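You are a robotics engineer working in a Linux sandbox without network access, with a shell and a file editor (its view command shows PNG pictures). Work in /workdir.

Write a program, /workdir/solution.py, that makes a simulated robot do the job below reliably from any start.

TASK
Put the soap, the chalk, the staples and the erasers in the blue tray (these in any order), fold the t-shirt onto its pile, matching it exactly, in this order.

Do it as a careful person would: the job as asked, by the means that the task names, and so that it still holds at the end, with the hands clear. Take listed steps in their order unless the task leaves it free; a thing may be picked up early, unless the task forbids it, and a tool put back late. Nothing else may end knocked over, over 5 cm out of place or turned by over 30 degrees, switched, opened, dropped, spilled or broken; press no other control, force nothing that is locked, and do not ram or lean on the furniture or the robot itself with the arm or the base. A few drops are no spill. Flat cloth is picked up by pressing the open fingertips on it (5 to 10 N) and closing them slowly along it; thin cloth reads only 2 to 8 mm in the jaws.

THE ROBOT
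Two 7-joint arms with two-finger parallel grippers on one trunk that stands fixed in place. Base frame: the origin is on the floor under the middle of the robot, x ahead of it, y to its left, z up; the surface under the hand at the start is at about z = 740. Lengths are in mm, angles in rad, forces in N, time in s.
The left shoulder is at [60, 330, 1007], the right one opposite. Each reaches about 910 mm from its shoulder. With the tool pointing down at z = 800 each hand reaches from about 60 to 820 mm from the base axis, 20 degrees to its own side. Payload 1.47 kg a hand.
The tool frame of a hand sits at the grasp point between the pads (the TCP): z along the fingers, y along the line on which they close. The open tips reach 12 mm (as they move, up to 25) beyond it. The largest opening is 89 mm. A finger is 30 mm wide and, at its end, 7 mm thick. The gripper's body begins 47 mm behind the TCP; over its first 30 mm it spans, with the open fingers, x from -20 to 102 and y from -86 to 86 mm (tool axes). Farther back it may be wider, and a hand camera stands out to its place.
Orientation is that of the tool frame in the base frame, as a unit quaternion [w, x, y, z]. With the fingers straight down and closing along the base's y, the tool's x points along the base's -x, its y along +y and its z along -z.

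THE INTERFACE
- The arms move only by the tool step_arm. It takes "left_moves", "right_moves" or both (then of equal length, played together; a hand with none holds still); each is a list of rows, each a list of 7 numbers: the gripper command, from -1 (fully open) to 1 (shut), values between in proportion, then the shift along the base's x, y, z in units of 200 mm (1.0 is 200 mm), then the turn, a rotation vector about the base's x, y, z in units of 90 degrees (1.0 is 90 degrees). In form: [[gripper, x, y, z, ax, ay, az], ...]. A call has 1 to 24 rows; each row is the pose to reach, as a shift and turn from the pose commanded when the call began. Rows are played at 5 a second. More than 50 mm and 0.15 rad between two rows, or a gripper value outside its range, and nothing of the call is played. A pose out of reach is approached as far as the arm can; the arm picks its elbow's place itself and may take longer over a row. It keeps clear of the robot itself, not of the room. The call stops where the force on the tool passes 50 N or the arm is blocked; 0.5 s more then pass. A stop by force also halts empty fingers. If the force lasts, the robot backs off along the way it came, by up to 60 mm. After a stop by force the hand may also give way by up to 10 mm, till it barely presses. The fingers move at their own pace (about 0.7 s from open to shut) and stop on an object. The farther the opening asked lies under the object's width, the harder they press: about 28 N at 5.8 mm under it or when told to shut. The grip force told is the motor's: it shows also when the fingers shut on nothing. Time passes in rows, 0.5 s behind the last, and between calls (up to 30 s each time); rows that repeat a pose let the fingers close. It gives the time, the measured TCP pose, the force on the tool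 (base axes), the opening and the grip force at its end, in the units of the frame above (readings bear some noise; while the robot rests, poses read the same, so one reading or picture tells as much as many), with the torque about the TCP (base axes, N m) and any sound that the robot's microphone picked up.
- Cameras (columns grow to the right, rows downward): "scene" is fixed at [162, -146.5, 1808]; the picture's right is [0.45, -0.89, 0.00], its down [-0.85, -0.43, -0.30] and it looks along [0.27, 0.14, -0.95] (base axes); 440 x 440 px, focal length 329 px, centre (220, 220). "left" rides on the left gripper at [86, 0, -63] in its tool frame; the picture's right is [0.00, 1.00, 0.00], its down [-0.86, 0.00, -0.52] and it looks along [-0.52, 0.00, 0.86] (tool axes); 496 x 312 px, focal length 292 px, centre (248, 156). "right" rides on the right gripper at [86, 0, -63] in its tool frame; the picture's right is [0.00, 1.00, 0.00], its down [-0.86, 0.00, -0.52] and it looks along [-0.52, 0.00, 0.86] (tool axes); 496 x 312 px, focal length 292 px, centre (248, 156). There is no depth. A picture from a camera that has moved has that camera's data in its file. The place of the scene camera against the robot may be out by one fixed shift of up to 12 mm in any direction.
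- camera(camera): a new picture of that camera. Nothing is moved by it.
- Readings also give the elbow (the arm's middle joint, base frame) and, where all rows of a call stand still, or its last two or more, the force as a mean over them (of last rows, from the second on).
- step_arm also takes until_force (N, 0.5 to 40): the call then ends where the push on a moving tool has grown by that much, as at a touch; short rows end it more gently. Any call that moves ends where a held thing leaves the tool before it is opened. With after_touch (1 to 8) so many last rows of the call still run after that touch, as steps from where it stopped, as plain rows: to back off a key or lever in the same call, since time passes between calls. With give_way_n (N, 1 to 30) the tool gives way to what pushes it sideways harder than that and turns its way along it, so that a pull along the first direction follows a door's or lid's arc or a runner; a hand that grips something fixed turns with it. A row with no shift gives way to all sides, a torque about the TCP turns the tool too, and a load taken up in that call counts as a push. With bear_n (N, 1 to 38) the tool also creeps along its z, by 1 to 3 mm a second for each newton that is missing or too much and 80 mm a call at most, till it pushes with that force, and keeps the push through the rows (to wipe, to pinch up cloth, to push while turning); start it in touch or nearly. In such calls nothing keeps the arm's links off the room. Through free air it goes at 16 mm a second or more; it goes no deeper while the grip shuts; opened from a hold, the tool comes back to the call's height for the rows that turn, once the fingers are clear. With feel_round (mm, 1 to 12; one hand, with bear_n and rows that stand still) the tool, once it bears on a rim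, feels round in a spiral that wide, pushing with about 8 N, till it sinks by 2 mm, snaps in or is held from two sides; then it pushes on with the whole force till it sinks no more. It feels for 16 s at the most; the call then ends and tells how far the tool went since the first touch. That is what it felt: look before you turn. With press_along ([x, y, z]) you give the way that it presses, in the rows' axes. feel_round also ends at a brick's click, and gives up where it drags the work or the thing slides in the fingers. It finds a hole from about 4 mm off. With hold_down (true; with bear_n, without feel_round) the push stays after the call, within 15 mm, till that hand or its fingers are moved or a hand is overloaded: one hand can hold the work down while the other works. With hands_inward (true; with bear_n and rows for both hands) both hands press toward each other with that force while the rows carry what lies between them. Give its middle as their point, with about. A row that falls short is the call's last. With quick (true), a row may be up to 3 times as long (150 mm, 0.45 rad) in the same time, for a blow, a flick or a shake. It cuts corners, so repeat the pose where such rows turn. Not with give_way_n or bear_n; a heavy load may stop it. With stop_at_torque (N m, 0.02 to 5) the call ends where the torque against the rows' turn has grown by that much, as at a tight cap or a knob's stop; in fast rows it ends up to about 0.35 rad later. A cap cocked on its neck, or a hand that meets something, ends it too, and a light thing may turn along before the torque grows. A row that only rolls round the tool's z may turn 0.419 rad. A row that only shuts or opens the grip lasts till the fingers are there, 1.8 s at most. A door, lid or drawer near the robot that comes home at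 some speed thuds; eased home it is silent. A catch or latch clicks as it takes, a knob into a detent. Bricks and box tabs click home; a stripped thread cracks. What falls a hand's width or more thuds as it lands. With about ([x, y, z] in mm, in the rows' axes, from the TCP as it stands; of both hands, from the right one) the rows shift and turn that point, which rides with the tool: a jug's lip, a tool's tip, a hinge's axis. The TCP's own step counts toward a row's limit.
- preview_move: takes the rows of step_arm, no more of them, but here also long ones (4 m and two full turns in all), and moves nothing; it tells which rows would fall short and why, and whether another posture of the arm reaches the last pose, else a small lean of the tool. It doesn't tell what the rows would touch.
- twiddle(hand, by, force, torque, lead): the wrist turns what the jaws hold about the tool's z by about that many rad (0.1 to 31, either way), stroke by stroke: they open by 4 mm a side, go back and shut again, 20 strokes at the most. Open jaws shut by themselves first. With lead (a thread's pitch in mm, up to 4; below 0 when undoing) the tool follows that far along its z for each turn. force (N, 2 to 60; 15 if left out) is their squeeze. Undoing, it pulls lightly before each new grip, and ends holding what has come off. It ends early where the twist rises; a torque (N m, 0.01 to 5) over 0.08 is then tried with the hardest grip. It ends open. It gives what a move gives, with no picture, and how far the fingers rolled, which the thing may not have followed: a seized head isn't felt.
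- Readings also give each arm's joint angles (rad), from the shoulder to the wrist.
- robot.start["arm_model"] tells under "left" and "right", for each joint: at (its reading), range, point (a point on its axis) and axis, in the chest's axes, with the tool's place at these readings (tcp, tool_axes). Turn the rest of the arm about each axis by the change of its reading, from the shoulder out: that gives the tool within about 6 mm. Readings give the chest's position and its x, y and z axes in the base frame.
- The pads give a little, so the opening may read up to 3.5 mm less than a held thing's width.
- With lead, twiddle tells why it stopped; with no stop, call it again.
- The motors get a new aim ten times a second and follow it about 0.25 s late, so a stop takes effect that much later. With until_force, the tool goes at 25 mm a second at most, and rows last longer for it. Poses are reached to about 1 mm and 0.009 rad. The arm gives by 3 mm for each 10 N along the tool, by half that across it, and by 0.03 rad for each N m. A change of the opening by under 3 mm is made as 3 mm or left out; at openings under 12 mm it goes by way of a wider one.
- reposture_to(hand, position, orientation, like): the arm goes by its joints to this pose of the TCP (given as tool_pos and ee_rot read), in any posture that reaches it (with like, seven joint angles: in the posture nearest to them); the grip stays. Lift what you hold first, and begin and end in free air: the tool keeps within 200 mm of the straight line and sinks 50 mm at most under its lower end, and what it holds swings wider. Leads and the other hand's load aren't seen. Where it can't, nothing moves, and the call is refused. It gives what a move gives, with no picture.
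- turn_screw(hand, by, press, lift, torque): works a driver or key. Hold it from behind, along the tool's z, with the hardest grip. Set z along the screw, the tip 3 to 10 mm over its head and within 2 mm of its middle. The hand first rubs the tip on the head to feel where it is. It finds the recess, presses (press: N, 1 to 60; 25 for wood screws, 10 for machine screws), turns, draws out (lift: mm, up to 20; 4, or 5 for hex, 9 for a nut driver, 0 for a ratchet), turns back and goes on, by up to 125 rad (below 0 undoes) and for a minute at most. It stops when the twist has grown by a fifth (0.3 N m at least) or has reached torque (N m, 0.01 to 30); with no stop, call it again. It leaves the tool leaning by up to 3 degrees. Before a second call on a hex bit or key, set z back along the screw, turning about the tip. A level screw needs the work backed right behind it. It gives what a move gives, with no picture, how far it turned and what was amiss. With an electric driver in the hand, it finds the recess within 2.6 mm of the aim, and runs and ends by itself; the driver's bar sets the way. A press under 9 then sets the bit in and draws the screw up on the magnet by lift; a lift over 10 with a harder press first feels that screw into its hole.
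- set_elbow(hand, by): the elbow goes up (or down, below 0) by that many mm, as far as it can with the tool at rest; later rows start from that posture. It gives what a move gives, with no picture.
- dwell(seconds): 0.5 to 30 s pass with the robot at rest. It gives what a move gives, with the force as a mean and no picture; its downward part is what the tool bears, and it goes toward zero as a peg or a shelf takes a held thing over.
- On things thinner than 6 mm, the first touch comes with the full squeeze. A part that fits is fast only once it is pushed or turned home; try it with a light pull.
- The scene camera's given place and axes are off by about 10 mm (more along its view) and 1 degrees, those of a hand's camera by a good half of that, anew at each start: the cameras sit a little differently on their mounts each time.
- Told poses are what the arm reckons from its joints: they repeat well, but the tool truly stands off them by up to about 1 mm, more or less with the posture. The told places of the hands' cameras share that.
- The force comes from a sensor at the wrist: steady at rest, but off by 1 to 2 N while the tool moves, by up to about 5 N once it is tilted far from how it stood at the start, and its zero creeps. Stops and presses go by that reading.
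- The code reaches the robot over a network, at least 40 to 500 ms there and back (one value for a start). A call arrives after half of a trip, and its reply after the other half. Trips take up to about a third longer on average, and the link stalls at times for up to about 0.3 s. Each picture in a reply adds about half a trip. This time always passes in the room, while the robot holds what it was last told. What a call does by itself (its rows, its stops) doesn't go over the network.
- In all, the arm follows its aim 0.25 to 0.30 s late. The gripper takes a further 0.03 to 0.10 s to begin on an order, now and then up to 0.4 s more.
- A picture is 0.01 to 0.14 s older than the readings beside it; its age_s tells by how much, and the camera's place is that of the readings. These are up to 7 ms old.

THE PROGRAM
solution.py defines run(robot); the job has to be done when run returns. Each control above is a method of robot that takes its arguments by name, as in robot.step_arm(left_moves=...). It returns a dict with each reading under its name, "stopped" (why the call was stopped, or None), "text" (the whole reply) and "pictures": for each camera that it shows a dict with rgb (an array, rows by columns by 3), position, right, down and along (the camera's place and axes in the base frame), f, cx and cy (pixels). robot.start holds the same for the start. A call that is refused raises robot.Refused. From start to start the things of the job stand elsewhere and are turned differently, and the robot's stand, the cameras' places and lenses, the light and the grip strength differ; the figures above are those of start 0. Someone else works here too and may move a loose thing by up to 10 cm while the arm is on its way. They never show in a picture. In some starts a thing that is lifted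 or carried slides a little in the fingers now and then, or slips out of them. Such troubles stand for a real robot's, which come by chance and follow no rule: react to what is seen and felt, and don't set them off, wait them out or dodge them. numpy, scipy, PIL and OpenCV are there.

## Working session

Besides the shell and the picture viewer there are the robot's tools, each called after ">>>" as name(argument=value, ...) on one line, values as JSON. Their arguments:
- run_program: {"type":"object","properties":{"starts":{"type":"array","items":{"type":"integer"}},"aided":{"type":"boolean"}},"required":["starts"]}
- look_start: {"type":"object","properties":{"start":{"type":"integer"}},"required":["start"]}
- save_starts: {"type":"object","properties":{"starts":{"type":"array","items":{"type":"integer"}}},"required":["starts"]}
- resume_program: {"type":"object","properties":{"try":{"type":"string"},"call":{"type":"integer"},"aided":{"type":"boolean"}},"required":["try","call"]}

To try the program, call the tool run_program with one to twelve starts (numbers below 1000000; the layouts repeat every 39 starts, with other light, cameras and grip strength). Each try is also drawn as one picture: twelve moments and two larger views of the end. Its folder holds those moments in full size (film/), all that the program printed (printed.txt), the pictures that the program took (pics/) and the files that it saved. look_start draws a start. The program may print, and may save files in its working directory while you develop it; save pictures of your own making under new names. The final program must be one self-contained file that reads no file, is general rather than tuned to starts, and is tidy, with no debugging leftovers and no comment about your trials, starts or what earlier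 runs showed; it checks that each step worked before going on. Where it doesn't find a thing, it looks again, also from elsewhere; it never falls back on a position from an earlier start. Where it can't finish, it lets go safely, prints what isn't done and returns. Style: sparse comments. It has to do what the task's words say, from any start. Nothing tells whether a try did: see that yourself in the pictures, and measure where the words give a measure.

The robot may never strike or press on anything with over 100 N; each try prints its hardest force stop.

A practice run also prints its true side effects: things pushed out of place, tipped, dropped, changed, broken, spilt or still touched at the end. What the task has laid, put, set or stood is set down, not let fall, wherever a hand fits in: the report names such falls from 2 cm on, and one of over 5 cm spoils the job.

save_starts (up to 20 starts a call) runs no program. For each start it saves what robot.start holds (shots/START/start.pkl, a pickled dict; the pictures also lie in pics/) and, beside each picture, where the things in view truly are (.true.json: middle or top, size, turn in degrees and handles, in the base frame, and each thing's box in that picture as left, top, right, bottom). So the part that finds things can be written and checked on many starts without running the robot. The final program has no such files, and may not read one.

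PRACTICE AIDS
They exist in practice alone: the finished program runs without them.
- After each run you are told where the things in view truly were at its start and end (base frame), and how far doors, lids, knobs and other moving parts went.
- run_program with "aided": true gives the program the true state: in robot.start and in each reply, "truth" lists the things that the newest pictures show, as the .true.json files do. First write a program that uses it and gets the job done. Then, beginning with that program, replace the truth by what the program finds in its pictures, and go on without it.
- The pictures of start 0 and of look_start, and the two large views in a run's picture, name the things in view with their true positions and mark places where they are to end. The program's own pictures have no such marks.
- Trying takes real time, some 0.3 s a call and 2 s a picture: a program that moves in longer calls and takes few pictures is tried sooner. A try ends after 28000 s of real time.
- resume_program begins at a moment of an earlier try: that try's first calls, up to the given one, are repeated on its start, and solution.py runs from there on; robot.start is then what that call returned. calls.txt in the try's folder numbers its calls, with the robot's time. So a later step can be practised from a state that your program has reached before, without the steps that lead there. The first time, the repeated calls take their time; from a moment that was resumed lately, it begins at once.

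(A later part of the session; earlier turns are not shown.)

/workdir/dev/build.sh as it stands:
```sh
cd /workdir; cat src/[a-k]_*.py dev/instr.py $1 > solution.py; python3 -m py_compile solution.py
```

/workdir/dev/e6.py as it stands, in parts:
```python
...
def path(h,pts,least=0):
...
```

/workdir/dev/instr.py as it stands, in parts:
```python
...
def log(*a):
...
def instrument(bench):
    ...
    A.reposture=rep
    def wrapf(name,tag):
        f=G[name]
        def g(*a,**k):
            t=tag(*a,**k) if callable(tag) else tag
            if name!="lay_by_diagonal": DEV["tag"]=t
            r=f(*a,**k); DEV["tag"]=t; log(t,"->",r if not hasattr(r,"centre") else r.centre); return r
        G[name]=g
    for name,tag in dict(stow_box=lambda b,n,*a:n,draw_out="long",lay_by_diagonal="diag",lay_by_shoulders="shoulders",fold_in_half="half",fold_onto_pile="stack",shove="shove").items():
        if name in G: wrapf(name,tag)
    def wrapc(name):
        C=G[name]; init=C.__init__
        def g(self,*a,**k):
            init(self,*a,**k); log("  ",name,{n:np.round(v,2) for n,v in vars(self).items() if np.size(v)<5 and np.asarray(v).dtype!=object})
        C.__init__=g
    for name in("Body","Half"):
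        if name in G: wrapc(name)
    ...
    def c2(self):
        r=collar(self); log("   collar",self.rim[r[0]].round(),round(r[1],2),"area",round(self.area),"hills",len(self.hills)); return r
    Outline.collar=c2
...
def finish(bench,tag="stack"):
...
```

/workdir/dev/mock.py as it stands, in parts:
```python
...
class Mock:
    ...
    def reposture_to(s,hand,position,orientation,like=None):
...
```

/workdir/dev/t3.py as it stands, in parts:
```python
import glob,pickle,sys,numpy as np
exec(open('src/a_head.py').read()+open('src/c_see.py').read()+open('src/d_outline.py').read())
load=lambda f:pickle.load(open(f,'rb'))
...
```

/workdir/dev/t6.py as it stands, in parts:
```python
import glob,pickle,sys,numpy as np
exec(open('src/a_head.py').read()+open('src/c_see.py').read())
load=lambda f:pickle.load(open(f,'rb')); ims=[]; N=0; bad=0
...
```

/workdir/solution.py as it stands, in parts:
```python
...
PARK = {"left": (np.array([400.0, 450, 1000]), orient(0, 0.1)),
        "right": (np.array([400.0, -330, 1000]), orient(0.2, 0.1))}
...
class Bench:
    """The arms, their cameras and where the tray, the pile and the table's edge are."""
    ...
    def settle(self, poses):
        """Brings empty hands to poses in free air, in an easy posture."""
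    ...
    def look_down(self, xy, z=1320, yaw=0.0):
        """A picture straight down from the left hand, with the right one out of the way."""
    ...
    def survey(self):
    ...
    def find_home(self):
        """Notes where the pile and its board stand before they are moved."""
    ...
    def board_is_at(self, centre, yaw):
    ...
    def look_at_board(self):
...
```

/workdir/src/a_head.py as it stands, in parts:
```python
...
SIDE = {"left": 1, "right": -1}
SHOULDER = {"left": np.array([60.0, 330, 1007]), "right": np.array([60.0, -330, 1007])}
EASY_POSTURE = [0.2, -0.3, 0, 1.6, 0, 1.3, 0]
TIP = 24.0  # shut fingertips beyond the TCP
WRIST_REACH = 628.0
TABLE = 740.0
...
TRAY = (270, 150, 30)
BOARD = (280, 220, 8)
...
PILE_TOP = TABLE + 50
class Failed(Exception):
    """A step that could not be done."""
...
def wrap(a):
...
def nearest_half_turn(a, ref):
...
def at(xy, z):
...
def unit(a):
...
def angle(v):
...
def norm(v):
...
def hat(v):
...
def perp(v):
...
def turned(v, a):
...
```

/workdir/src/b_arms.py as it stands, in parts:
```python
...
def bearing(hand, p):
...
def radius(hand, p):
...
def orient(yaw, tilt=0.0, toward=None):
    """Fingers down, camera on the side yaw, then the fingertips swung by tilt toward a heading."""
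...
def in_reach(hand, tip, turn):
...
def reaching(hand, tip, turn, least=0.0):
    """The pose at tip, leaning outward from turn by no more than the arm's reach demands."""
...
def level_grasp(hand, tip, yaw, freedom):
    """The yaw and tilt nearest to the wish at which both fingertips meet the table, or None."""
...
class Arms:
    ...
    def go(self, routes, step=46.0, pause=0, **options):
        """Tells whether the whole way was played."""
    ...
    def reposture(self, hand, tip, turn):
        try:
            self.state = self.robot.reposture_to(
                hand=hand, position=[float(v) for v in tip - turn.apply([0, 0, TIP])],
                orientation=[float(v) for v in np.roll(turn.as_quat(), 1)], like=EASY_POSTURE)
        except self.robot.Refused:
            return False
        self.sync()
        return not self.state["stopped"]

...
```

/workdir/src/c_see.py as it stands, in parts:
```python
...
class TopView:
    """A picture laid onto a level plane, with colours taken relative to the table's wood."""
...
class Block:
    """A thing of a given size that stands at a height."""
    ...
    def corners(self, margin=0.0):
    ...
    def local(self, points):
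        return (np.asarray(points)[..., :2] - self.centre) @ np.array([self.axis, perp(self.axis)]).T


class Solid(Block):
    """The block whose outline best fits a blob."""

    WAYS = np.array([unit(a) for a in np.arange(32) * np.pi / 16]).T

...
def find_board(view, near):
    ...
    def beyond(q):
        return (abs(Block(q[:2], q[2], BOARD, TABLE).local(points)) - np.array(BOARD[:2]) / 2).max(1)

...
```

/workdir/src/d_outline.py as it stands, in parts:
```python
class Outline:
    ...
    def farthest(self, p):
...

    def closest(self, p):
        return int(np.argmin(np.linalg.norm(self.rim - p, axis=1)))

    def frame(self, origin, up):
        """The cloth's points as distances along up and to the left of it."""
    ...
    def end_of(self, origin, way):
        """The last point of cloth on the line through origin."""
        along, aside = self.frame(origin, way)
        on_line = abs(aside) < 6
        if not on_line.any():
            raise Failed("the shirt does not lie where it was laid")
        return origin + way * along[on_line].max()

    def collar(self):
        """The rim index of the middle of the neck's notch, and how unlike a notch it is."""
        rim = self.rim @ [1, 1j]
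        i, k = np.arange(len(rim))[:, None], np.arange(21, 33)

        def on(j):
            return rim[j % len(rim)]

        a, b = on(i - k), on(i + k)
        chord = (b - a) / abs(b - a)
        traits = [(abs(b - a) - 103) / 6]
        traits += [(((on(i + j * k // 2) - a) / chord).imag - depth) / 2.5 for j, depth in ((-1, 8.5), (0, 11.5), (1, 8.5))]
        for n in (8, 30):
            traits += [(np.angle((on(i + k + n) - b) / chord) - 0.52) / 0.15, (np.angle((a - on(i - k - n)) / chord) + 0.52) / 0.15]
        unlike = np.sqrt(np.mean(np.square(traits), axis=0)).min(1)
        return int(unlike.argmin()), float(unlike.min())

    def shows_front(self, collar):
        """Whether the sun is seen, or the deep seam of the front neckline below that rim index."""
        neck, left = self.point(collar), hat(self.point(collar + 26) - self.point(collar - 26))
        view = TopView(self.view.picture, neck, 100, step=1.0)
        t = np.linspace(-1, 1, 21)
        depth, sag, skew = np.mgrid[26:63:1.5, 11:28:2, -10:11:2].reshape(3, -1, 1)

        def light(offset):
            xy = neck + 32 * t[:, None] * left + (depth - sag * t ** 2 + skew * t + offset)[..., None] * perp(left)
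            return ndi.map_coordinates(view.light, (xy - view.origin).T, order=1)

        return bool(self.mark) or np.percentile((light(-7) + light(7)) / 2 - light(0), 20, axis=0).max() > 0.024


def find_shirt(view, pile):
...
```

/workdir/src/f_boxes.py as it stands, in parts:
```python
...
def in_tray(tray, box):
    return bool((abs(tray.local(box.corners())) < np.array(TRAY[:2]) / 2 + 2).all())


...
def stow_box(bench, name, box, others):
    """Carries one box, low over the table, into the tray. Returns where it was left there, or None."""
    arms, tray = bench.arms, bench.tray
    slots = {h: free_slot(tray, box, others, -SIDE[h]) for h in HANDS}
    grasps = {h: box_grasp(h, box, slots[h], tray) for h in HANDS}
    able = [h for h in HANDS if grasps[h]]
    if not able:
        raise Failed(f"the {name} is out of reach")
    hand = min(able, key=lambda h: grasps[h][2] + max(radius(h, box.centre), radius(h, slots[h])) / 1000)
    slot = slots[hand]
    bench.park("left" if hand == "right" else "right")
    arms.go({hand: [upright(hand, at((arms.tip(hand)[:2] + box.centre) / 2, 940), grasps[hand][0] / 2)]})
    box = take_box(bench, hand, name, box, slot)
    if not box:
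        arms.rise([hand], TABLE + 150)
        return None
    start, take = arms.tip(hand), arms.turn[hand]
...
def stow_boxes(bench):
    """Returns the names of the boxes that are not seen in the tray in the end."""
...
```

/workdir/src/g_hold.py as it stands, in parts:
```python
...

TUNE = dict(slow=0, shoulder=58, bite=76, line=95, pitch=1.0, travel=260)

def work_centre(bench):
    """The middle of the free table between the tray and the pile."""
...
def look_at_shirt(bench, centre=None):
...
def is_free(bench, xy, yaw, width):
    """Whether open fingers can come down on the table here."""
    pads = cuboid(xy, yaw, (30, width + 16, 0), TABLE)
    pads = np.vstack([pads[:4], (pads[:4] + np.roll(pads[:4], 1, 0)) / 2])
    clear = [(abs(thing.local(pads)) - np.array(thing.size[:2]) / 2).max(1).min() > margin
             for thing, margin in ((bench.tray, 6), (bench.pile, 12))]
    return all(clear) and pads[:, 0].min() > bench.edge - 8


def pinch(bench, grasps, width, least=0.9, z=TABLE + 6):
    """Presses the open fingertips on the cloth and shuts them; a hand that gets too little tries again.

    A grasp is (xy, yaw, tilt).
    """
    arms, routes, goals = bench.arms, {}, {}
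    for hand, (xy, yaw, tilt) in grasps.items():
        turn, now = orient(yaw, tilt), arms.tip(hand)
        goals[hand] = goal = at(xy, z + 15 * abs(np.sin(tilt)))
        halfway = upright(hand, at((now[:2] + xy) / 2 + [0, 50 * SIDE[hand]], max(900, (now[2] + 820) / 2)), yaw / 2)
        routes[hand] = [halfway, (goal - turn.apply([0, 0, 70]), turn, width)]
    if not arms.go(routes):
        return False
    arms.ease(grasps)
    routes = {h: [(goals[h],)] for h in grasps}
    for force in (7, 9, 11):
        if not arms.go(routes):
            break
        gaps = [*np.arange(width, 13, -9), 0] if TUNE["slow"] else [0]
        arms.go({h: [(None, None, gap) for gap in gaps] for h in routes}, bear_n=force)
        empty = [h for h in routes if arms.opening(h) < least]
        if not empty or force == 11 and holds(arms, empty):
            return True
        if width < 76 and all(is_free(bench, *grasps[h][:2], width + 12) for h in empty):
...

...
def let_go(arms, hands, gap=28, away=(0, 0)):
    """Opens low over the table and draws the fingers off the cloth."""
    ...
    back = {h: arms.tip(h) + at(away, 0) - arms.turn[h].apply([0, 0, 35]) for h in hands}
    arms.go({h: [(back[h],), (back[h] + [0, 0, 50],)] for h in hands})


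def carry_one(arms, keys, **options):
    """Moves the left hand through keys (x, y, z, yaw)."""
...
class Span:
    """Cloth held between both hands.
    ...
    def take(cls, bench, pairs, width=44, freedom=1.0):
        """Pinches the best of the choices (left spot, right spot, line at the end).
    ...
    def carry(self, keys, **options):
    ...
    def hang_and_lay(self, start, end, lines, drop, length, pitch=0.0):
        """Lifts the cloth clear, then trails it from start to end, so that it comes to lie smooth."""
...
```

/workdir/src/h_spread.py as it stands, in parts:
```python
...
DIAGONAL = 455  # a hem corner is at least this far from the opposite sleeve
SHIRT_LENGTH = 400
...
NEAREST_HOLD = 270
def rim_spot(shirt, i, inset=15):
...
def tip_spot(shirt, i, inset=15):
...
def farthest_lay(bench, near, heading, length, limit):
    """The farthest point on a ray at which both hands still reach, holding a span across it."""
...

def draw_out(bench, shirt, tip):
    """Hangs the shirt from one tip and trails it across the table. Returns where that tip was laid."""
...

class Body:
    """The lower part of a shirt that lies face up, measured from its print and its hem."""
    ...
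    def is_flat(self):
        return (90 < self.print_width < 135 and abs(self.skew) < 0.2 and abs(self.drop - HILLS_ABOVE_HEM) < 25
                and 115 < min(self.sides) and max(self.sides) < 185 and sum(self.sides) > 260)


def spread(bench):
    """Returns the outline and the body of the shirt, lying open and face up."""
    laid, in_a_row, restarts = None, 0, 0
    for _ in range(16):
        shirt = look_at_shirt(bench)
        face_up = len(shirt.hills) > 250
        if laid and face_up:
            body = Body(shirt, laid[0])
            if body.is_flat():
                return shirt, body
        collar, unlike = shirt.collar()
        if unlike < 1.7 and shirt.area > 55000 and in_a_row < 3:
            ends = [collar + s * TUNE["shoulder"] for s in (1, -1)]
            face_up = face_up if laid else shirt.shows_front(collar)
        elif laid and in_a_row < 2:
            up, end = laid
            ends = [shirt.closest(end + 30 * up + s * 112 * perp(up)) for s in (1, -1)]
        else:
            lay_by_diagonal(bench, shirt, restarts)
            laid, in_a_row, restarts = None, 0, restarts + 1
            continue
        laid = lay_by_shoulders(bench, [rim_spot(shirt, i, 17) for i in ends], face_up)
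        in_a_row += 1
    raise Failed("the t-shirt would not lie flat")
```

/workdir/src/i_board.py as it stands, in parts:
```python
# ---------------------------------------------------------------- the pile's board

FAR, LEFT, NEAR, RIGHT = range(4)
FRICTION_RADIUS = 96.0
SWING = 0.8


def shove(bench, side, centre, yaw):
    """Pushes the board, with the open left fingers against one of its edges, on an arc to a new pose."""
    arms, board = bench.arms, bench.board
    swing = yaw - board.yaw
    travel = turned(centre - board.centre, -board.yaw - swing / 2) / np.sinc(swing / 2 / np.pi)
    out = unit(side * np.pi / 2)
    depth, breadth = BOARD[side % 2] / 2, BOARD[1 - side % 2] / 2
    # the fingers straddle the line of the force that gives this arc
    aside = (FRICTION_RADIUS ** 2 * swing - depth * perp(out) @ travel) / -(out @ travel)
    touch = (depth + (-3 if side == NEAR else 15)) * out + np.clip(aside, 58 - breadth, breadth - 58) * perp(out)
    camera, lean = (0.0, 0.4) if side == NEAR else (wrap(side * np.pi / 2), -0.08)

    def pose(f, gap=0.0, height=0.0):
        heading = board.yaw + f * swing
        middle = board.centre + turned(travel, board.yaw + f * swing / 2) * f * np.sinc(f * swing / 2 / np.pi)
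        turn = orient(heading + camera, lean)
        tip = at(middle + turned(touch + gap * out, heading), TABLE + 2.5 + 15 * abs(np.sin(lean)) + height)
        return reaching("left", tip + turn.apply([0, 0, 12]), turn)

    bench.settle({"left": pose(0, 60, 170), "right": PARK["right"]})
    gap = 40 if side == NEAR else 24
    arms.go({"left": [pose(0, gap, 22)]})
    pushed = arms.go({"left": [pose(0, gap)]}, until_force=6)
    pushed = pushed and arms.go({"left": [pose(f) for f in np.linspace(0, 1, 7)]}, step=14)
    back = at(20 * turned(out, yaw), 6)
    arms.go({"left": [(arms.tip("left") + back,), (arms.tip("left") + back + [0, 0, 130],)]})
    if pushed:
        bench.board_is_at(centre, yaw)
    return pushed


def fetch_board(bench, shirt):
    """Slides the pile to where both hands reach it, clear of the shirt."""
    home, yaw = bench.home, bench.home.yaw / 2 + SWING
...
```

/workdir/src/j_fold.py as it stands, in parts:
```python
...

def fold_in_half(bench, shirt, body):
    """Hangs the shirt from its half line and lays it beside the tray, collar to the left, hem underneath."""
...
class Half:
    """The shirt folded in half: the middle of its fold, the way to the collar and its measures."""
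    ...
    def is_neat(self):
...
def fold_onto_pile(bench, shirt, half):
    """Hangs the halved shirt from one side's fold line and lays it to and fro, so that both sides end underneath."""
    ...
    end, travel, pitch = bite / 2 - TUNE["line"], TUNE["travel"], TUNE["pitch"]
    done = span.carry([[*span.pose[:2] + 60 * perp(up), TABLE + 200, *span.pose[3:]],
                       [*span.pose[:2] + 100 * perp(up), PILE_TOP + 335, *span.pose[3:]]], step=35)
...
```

```bash
cd /workdir; python3 - <<'EOF'
import sys; sys.path.insert(0,'dev'); from ed import sub
sub('src/a_head.py','EASY_POSTURE = [0.2, -0.3, 0, 1.6, 0, 1.3, 0]\n','')
sub('src/b_arms.py','''        try:
            self.state = self.robot.reposture_to(''','''        heading = bearing(hand, tip)
        roll = wrap(angle(turn.apply([0, 1.0, 0])) + np.pi / 2 - heading)
        elbow_up = [-SIDE[hand] * heading, 0.0, 0.0, 1.8, 0.0, 1.2, SIDE[hand] * float(roll)]
        try:
            self.state = self.robot.reposture_to(''')
sub('src/b_arms.py','like=EASY_POSTURE','like=elbow_up')
sub('src/f_boxes.py','max(radius(h, box.centre), radius(h, slots[h])) / 1000)','(max(radius(h, box.centre), radius(h, slots[h])) + 60 * SIDE[h]) / 1000)')
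s=open('src/d_outline.py').read()
a=s.index('    def collar(self)'); b=s.index('    def shows_front')
s=s[:a]+'''    def match(self, halves, length, depths, sides):
        """The rim indices of the ends of the stretch most like a pattern, and how unlike it is.

        The pattern gives, each with a tolerance: the distance of the ends, the depths between them
        and the angles at which the rim goes on for so many steps.
        """
        rim = self.rim @ [1, 1j]
        i, k = np.arange(len(rim))[:, None], np.arange(*halves)

        def on(j):
            return rim[j % len(rim)]

        a, b = on(i - k), on(i + k)
        chord = (b - a) / abs(b - a)
        traits = [(abs(b - a) - length[0]) / length[1]]
        traits += [(((on(i + j * k // 2) - a) / chord).imag - depth) / depths[1] for j, depth in zip((-1, 0, 1), depths[0])]
        for n in sides[2]:
            traits += [(np.angle((on(i + k + n) - b) / chord) - sides[0]) / sides[1],
                       (np.angle((a - on(i - k - n)) / chord) + sides[0]) / sides[1]]
        unlike = np.sqrt(np.mean(np.square(traits), axis=0))
        middle, half = np.unravel_index(unlike.argmin(), unlike.shape)
        return middle + k[half], middle - k[half], unlike.min()

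    def collar(self):
        """The rim index of the middle of the neck's notch, or None."""
        left, right, unlike = self.match((21, 33), (103, 6), ((8.5, 11.5, 8.5), 2.5), (0.52, 0.15, (8, 30)))
        return (left + right) // 2 if self.area > 55000 and unlike < (1.7 if self.area > 90000 else 1.35) else None

    def hem(self):
        """The rim indices of the hem's corners, or None."""
        left, right, unlike = self.match((58, 82), (285, 22), ((0, 0, 0), 9), (1.53, 0.2, (20, 50, 85)))
        return (left, right) if self.area > 65000 and unlike < (1.5 if self.area > 76000 else 1.0) else None

'''+s[b:]
s=s.replace('''    def closest(self, p):
        return int(np.argmin(np.linalg.norm(self.rim - p, axis=1)))

''','')
open('src/d_outline.py','w').write(s)

s=open('src/h_spread.py').read()
a=s.index('def draw_out'); b=s.index('class Body')
s=s[:a]+'''def trail(bench, grasp, start, end, z=TABLE + 6):
    """Hangs the shirt from the left hand and trails it across the table."""
    arms = bench.arms
    if not pinch(bench, {"left": grasp}, 44, z=z):
        return False
    xy, yaw, _ = grasp
    way, lifted = hat(end - start), [*(xy + start) / 2, 1050, yaw] if z < PILE_TOP else [*xy, 1250, yaw]
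    hung = carry_one(arms, [[*arms.tip("left"), yaw], lifted, [*start, 1290, 0]], pause=2)
    laid = hung and carry_one(arms, [[*start, 1290, 0], [*start + 40 * way, 1220, 0],
                                     [*end - 90 * way, TABLE + 70, 0], [*end, TABLE + 20, 0]])
    let_go(arms, ["left"], gap=40)
    return laid


def grasp_near(bench, shirt, tip):
    """The left hand's grasp on the rim that is nearest to a rim index."""
    for i in np.argsort(np.linalg.norm(shirt.rim - shirt.rim[tip], axis=1))[::10]:
        xy, way = tip_spot(shirt, i)
        grasp = level_grasp("left", at(xy, TABLE + 5), nearest_half_turn(angle(way) + np.pi / 2, bearing("left", xy)), 1.5)
        if grasp and is_free(bench, xy, grasp[0], 44):
            return xy, *grasp
    raise Failed("the t-shirt is out of reach")


def lay_by_diagonal(bench, shirt, attempt):
    """What hangs lowest from one corner is the opposite corner; laid by both, the shirt shows its collar or its hem."""
    centre = work_centre(bench)
    start, end = centre + [-200, -130], centre + [250, 170]
    ends = np.array([shirt.rim @ unit(a) for a in np.arange(12) * np.pi / 6]).argmax(1)
    ends = ends[np.argsort(-np.linalg.norm(shirt.rim[ends] - shirt.centre, axis=1))]
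    pick = ends[0 if attempt < 2 else 3 * attempt % 8]
    for step in range(6):
        laid = trail(bench, grasp_near(bench, shirt, pick), start, end)
        shirt = look_at_shirt(bench)
        held = int(np.argmax(shirt.rim @ hat(end - shirt.centre))) if laid else shirt.farthest(shirt.centre)
        pick = low = shirt.farthest(shirt.rim[held])
        line = shirt.rim[low] - shirt.rim[held]
        if norm(line) > DIAGONAL - 5 * step:
            break
        if step % 2:  # the neck and the hem each hang lowest from the other, so go on from the side
            pick = np.argmax(abs((shirt.rim - shirt.rim[held]) @ perp(line)))
    spots = tip_spot(shirt, held), tip_spot(shirt, low)
    span = Span.take(bench, [(*spots, 2.0), (*spots[::-1], 2.0)], freedom=1.5)
    if span:
        end = centre + [55, 0]
        span.hang_and_lay(np.array([max(end[0] - 310, NEAREST_HOLD), end[1] - 70]), end, (1.65, 2.05), 260, norm(line) - 10)


def lay_by_edge(bench, spots, face_up, length):
    """Lays the shirt face up by two spots, the left and the right one as seen toward their edge.

    Returns the way in which that edge then faces, or None.
    """
    span = Span.take(bench, [(*spots, 1.4), (*spots[::-1], 1.4)])
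    if not span:
        return None
    away = (span.grasps["left"][0] is spots[0][0]) == face_up
    centre = work_centre(bench)
    slant = -0.15 if away else -0.25
    line = slant + np.pi / 2
    near_x = NEAREST_HOLD + (0 if away else max(bench.edge - 200, 40))
    near = np.array([near_x, centre[1] + (near_x - centre[0] - (40 if away else -30)) * np.tan(slant)])
    far = farthest_lay(bench, near, slant, length, 835 if away else 860)
    start, end = (near, far) if away else (far, near)
    return hat(end - start) if span.hang_and_lay(start, end, (line, line), SHIRT_LENGTH, length) else None


'''+s[b:]
a=s.index('def spread')
s=s[:a]+'''def spread(bench):
    """Returns the body of the shirt once it lies open and face up."""
    up, in_a_row, restarts = None, [], 0
    for _ in range(24):
        shirt = look_at_shirt(bench)
        face_up, collar, hem = len(shirt.hills) > 250, shirt.collar(), shirt.hem()
        if face_up and up is not None:
            body = Body(shirt, up)
            if body.is_flat():
                return body
        if collar is not None and len(in_a_row) < 5 and in_a_row[-2:] != ["shoulders"] * 2:
            spots = [rim_spot(shirt, collar + s * 58, 17) for s in (1, -1)]
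            up = lay_by_edge(bench, spots, shirt.shows_front(collar) if up is None else face_up, 226)
            in_a_row.append("shoulders")
        elif hem and len(in_a_row) < 5 and in_a_row[-1:] != ["hem"]:
            down = lay_by_edge(bench, [tip_spot(shirt, i % len(shirt.rim), 18) for i in hem], face_up, 290)
            up = None if down is None else -down
            in_a_row.append("hem")
        else:
            lay_by_diagonal(bench, shirt, restarts)
            up, in_a_row, restarts = None, [], restarts + 1
    raise Failed("the t-shirt would not lie flat")


'''
s=s.replace("90 < self.print_width < 135","68 < self.print_width < 135").replace("sum(self.sides) > 260","sum(self.sides) > 272")
open('src/h_spread.py','w').write(s)

sub('src/g_hold.py','TUNE = dict(slow=0, shoulder=58, bite=76, line=95, pitch=1.0, travel=260)','TUNE = dict(bite=66, force=10, inset=30, line=(97, 103), pitch=0.5, travel=260)')
sub('src/g_hold.py','def pinch(bench, grasps, width, least=0.9, z=TABLE + 6):','def pinch(bench, grasps, width, least=0.9, z=TABLE + 6, force=7):')
sub('src/g_hold.py','''    for force in (7, 9, 11):''','''    for attempt in range(3):''')
sub('src/g_hold.py','''        gaps = [*np.arange(width, 13, -9), 0] if TUNE["slow"] else [0]
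        arms.go({h: [(None, None, gap) for gap in gaps] for h in routes}, bear_n=force)''','''        closing = [(None, None, gap) for gap in (*np.arange(width, 13, -8), 0)]
        arms.go({h: closing for h in routes}, bear_n=force + 2 * attempt)''')
sub('src/g_hold.py','force == 11 and','attempt == 2 and')
sub('src/g_hold.py','''[(back[h],), (back[h] + [0, 0, 50],)]''','''[reaching(h, back[h] + [0, 0, rise], arms.turn[h]) for rise in (0, 50)]''')

open('src/i_board.py','w').write('''# ---------------------------------------------------------------- the pile's board

FAR, LEFT, NEAR, RIGHT = range(4)
FRICTION_RADIUS = 96.0
SWING = 0.8


def shove(bench, side, centre, yaw):
    """Pushes the board, with the open left fingers against one of its edges, on an arc to a new pose."""
    arms, board = bench.arms, bench.board
    swing = yaw - board.yaw
    travel = turned(centre - board.centre, -board.yaw - swing / 2) / np.sinc(swing / 2 / np.pi)
    out = unit(side * np.pi / 2)
    if out @ travel > -8:
        return True
    depth, breadth = BOARD[side % 2] / 2, BOARD[1 - side % 2] / 2
    # the fingers straddle the line of the force that gives this arc
    aside = (FRICTION_RADIUS ** 2 * swing - depth * perp(out) @ travel) / -(out @ travel)
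    touch = (depth + (-3 if side == NEAR else 15)) * out + np.clip(aside, 58 - breadth, breadth - 58) * perp(out)
    camera, lean, gap = (0.0, 0.4, 40) if side == NEAR else (wrap(side * np.pi / 2), -0.08, 24)

    def pose(f, back=0.0, height=0.0):
        heading = board.yaw + f * swing
        middle = board.centre + turned(travel, board.yaw + f * swing / 2) * f * np.sinc(f * swing / 2 / np.pi)
        turn = orient(heading + camera, lean)
        tip = at(middle + turned(touch + back * out, heading), TABLE + 2.5 + 15 * abs(np.sin(lean)) + height)
        return tip + turn.apply([0, 0, 12]), turn

    while lean < 0.4 and not in_reach("left", *pose(0, gap, 22)):
        lean += 0.04
    bench.settle({"left": reaching("left", *pose(0, 60, 170)), "right": PARK["right"]})
    arms.go({"left": [pose(0, gap, 22)]})
    pushed = arms.go({"left": [pose(0, gap)]}, until_force=6)
    pushed = pushed and arms.go({"left": [pose(f) for f in np.linspace(0, 1, 7)]}, step=14)
    clear = arms.tip("left") + at(20 * turned(out, yaw), 6)
    arms.go({"left": [reaching("left", clear + [0, 0, rise], arms.turn["left"]) for rise in (0, 130)]})
    if pushed:
        bench.board_is_at(centre, yaw)
    return pushed


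def slide_board(bench, *pushes):
    for push in pushes:
        for _ in range(3):
            if shove(bench, *push):
                break
            bench.look_at_board()
    bench.look_at_board()


def fetch_board(bench, shirt):
    """Slides the pile to where both hands reach it, clear of the shirt."""
    home, yaw = bench.home, bench.home.yaw / 2 + SWING
    x = max(bench.edge + 150, 420)
    for shift in range(200, 100, -10):
        centre = np.array([x, home.centre[1] - shift])
        if Block(centre, yaw, BOARD, TABLE).beyond(shirt.rim).min() > 14:
            break
    forward = np.array([min(home.centre[0] - 75, x - 10), home.centre[1] - 8])
    slide_board(bench, (FAR, forward, home.yaw), (LEFT, centre, yaw))
    if norm(bench.board.centre - centre) > 60:
        raise Failed("the pile could not be brought within reach")


def return_board(bench):
    """Tells whether the board is seen where it stood at first."""
    home, board = bench.home, bench.board
    for _ in range(3):
        ahead, left = home.local(board.centre)
        if np.hypot(ahead, left) < 20 and abs(board.yaw - home.yaw) < 0.15:
            return True
        forward = np.array([min(home.centre[0] - 60, board.centre[0] - 20), home.centre[1] - 6])
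        if left < -60:
            slide_board(bench, (RIGHT, forward, home.yaw), (NEAR, home.centre, home.yaw))
        else:
            side = (FAR if ahead > 0 else NEAR) if abs(ahead) > abs(left) else (LEFT if left > 0 else RIGHT)
            slide_board(bench, (side, home.centre, home.yaw))
    return norm(board.centre - home.centre) < 40 and abs(board.yaw - home.yaw) < 0.35


''')
sub('src/c_see.py','''np.array([self.axis, perp(self.axis)]).T

''','''np.array([self.axis, perp(self.axis)]).T

    def beyond(self, points):
        """How far each point lies outside the outline."""
        return (abs(self.local(points)) - np.array(self.size[:2]) / 2).max(-1)

''')
sub('src/c_see.py','''        return (abs(Block(q[:2], q[2], BOARD, TABLE).local(points)) - np.array(BOARD[:2]) / 2).max(1)''','''        return Block(q[:2], q[2], BOARD, TABLE).beyond(points)''')
sub('src/g_hold.py','''    clear = [(abs(thing.local(pads)) - np.array(thing.size[:2]) / 2).max(1).min() > margin
             for thing, margin in ((bench.tray, 6), (bench.pile, 12))]
    return all(clear) and pads''','''    return bench.tray.beyond(pads).min() > 6 and bench.pile.beyond(pads).min() > 12 and pads''')
sub('src/f_boxes.py','''bool((abs(tray.local(box.corners())) < np.array(TRAY[:2]) / 2 + 2).all())''','''tray.beyond(box.corners()).max() < 2''')
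sub('src/j_fold.py','def fold_in_half(bench, shirt, body):','def fold_in_half(bench, body):')
s=open('src/j_fold.py').read()
a=s.index('    on_line = '); b=s.index('    done = span.carry([[*span.pose[:2] + 60')
s=s[:a]+'''    on_line = half.fold + up * half.length / 2 - TUNE["line"][0] * perp(up)
    grasps = {"left": (shirt.end_of(on_line, up) - TUNE["inset"] * up, angle(up), 0.0),
              "right": (shirt.end_of(on_line, -up) + 27 * up - (TUNE["line"][1] - TUNE["line"][0]) * perp(up), angle(up), 0.5)}
    if not pinch(bench, grasps, bite, least=4.5, z=TABLE + 12, force=TUNE["force"]):
        return False
    span = Span(bench, grasps, lean=0.5)
    middle = pile.centre + pile.axis * ((span.pose[:2] - on_line) @ up)
    line, left = pile.yaw, perp(pile.axis)
    end, travel, pitch = bite / 2 - 98, TUNE["travel"], TUNE["pitch"]
'''+s[b:]
s+='''def clear_away(bench):
    """Takes the shirt from the pile, or from wherever it fell, and lays it along the tray."""
    pile, y = bench.pile, bench.tray.corners()[:, 1].max() + 115
    shirt = find_shirt(TopView(bench.look_down(pile.centre - [0, 100], 1350), pile.centre, 450), pile)
    if shirt:
        grasp, z = grasp_near(bench, shirt, shirt.farthest(pile.centre)), TABLE + 14
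    else:
        grasp, z = (pile.centre + 85 * pile.axis - 65 * perp(pile.axis), pile.yaw, 0.0), PILE_TOP + 22
    return trail(bench, grasp, np.array([bench.edge + 70, y]), np.array([750.0, y]), z)


'''
open('src/j_fold.py','w').write(s)
sub('dev/instr.py','draw_out="long",lay_by_diagonal="diag",lay_by_shoulders="shoulders"','trail="long",lay_by_diagonal="diag",lay_by_edge=lambda b,s,f,l:"shoulders" if l<250 else "hem"')
sub('dev/instr.py','''log("   collar",self.rim[r[0]].round(),round(r[1],2),"area"''','''log("   collar",r,"hem",self.hem(),"area"''')
EOF
cat > dev/run2.py <<'EOF'
def run(robot):
    bench = Bench(robot); instrument(bench); DEV["cap"]=520
    k=int(abs(robot.start["left_tool_pos"][0]*10))
    TUNE.update(force=(10,14)[k%2],bite=(56,70)[k//2%2],pitch=(0.3,0.6)[k//4%2]); log(TUNE)
    try:
        bench.survey(); log("mount",bench.mount["left"].round(3),"edge",bench.edge,"pile",bench.pile.centre,bench.pile.yaw,"tray",bench.tray.centre,bench.tray.yaw)
        log("missing",stow_boxes(bench))
        DEV["tag"]="home"; bench.find_home(); log("home",bench.home.centre,bench.home.yaw,"pile",bench.pile.centre,bench.pile.yaw)
        for again in range(2):
            for attempt in range(2):
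                centre=fold_in_half(bench,spread(bench))
                if centre is None: continue
                shirt=look_at_shirt(bench,centre)
                if shirt.mark and Half(shirt).is_neat(): break
            else: return
            fetch_board(bench,shirt); log("board",bench.board.centre,bench.board.yaw,"pile",bench.pile.centre,bench.pile.yaw)
            DEV["tag"]="half"; shirt=look_at_shirt(bench,centre)
            fold_onto_pile(bench,shirt,Half(shirt))
            finish(bench)
            if bench.arms.state["time"]>335: break
            log("clear",clear_away(bench))
            log("back",return_board(bench),bench.board.centre-bench.home.centre,bench.board.yaw-bench.home.yaw)
    except Exception:
        import traceback; log(traceback.format_exc())
EOF
sh dev/build.sh dev/run2.py
cat > dev/t5.py <<'EOF'
import sys,os; sys.path.insert(0,'/workdir/dev'); from mock import *
os.makedirs('/tmp/m',exist_ok=True); os.chdir('/tmp/m'); open('log.txt','w')
exec(open('/workdir/solution.py').read())
r=Mock(0); b=Bench(r); instrument(b); p='017_start0/s0%02d*'
r.q=[p%i for i in range(1,6)]; b.survey(); print(b.edge,b.pile.centre,b.tray.centre)
r.q=[p%16]; b.find_home(); print(b.home.centre,b.home.yaw)
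r.hold=6; r.q=[p%i for i in (17,18,19)]+['017_start1/s031*']+[p%20,p%21]
try:
    body=spread(b); c=fold_in_half(b,body); print(c)
    r.q=[p%24]; s=look_at_shirt(b,c); r.q=[p%25]
    fetch_board(b,s) ; print(b.board.centre,b.board.yaw)
    fold_onto_pile(b,s,Half(s))
    r.q=[p%27]; clear_away(b); r.q=[p%29]
    print(return_board(b)); print(b.board.centre,b.board.yaw)
finally:
    print(open('log.txt').read())
EOF
python3 dev/t5.py; python3 - <<'EOF'
exec(open('/workdir/solution.py').read())
for y in (0,1,-1.5,2.5):
    t=orient(y,0.3); print(y, wrap(angle(t.apply([0,1.,0]))+np.pi/2))
EOF
```

```text
287.23467308318993 [532.14 559.71] [ 518.13 -132.65]
[529.59 564.8 ] 0.1296680427759906
[537.23  88.47]
[450.52 389.14] 0.8214394279678805
True
[530.53 564.9 ] 0.12835209556293992
[2|38]    collar None hem None area 27944 hills 0
[2|43]    bear l:[659, 122, 746] F[0.0, 0.0, 0.0] o6
[2|54] long -> True
[2|65]    bear l:[490, 154, 746] F[0.0, 0.0, 0.0] o6
[2|76] long -> True
[2|93]    bear l:[792, 386, 749] F[0.0, 0.0, 0.0] o6 r:[426, 95, 746] F[0.0, 0.0, 0.0] o6
[2|102]    unti l:[263, 379, 1035] F[0.0, 0.0, 0.0] o6 r:[302, -107, 1035] F[0.0, 0.0, 0.0] o6
[2|113] diag -> None
[2|119]    collar None hem (292, 160) area 92552 hills 0
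[2|130]    bear l:[635, 326, 746] F[0.0, 0.0, 0.0] o6 r:[541, 112, 746] F[0.0, 0.0, 0.0] o6
[2|138]    unti l:[868, 263, 1175] F[0.0, 0.0, 0.0] o6 r:[796, -18, 1175] F[0.0, 0.0, 0.0] o6
[2|151] hem -> [-0.97  0.25]
[2|157]    collar 675 hem None area 99904 hills 89
[2|168]    bear l:[410, 338, 746] F[0.0, 0.0, 0.0] o6 r:[350, 146, 746] F[0.0, 0.0, 0.0] o6
[2|176]    unti l:[287, 364, 1175] F[0.0, 0.0, 0.0] o6 r:[253, 140, 1175] F[0.0, 0.0, 0.0] o6
[2|189] shoulders -> [ 0.99 -0.15]
[2|196]    collar 732 hem (434, 292) area 135268 hills 442
[2|196]    Body {'print_width': 78.23, 'skew': -0.18, 'up': array([ 1.  , -0.01]), 'drop': 153.07, 'middle': array([474.54, 200.73]), 'sides': array([224.99, 149.05])}
[2|207]    bear l:[390, 352, 746] F[0.0, 0.0, 0.0] o6 r:[334, 159, 746] F[0.0, 0.0, 0.0] o6
[2|217]    unti l:[860, 232, 1175] F[0.0, 0.0, 0.0] o6 r:[804, 13, 1175] F[0.0, 0.0, 0.0] o6
[2|229] shoulders -> [-0.97  0.25]
[2|236]    collar 732 hem (434, 292) area 135268 hills 442
[2|236]    Body {'print_width': 77.67, 'skew': -0.05, 'up': array([-0.97,  0.23]), 'drop': 241.35, 'middle': array([531.34, 191.03]), 'sides': array([149.8 , 148.99])}
[2|247]    bear l:[561, 317, 746] F[0.0, 0.0, 0.0] o6 r:[501, 64, 746] F[0.0, 0.0, 0.0] o6
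[2|255]    unti l:[678, 193, 980] F[0.0, 0.0, 0.0] o6 r:[397, 193, 980] F[0.0, 0.0, 0.0] o6
[2|263] half -> [537.23  88.47]
[2|282] shove -> True
[2|296] shove -> True
[2|304]    Half {'up': array([0.03, 1.  ]), 'fold': array([536.35, -30.95]), 'length': 217.33, 'sun': 96.97, 'sides': array([161.66, 158.62])}
[2|317]    bear l:[639, 138, 752] F[0.0, 0.0, 0.0] o6 r:[640, -7, 759] F[0.0, 0.0, 0.0] o6
[2|331]    unti l:[559, 391, 1125] F[0.0, 0.0, 0.0] o6 r:[452, 272, 1125] F[0.0, 0.0, 0.0] o6
[2|348] stack -> True
[2|359]    bear l:[561, 407, 812] F[0.0, 0.0, 0.0] o6
[2|371] long -> True
[2|383] shove -> True
[2|396] shove -> True

0 0.0
1 1.0
-1.5 -1.5
2.5 2.5
```

```bash
cd /workdir; ls; wc -l src/*.py dev/*.py; cat dev/build.sh
```

```text
__pycache__
dev
pics
runs
shots
solution.py
src
start0
v
    74 src/a_head.py
   152 src/b_arms.py
   224 src/c_see.py
    92 src/d_outline.py
   104 src/e_bench.py
   145 src/f_boxes.py
   187 src/g_hold.py
   138 src/h_spread.py
    80 src/i_board.py
    81 src/j_fold.py
   108 dev/b2.py
   164 dev/base.py
    34 dev/col.py
    55 dev/common.py
    26 dev/e1.py
    19 dev/e2.py
    26 dev/e3.py
    38 dev/e4.py
    38 dev/e5.py
   180 dev/e6.py
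     2 dev/ed.py
    58 dev/instr.py
    25 dev/kin.py
    17 dev/m.py
    25 dev/mock.py
    31 dev/pv.py
    20 dev/run1.py
    24 dev/run2.py
    11 dev/run3.py
    10 dev/sheet.py
    18 dev/state.py
    28 dev/t1.py
    11 dev/t10.py
    15 dev/t11.py
    19 dev/t12.py
    13 dev/t2.py
    26 dev/t3.py
    17 dev/t4.py
    16 dev/t5.py
    20 dev/t6.py
    33 dev/t7.py
    14 dev/t8.py
    15 dev/t9.py
    25 dev/vis.py
  2458 total
cd /workdir; cat src/[a-k]_*.py dev/instr.py $1 > solution.py; python3 -m py_compile solution.py
```

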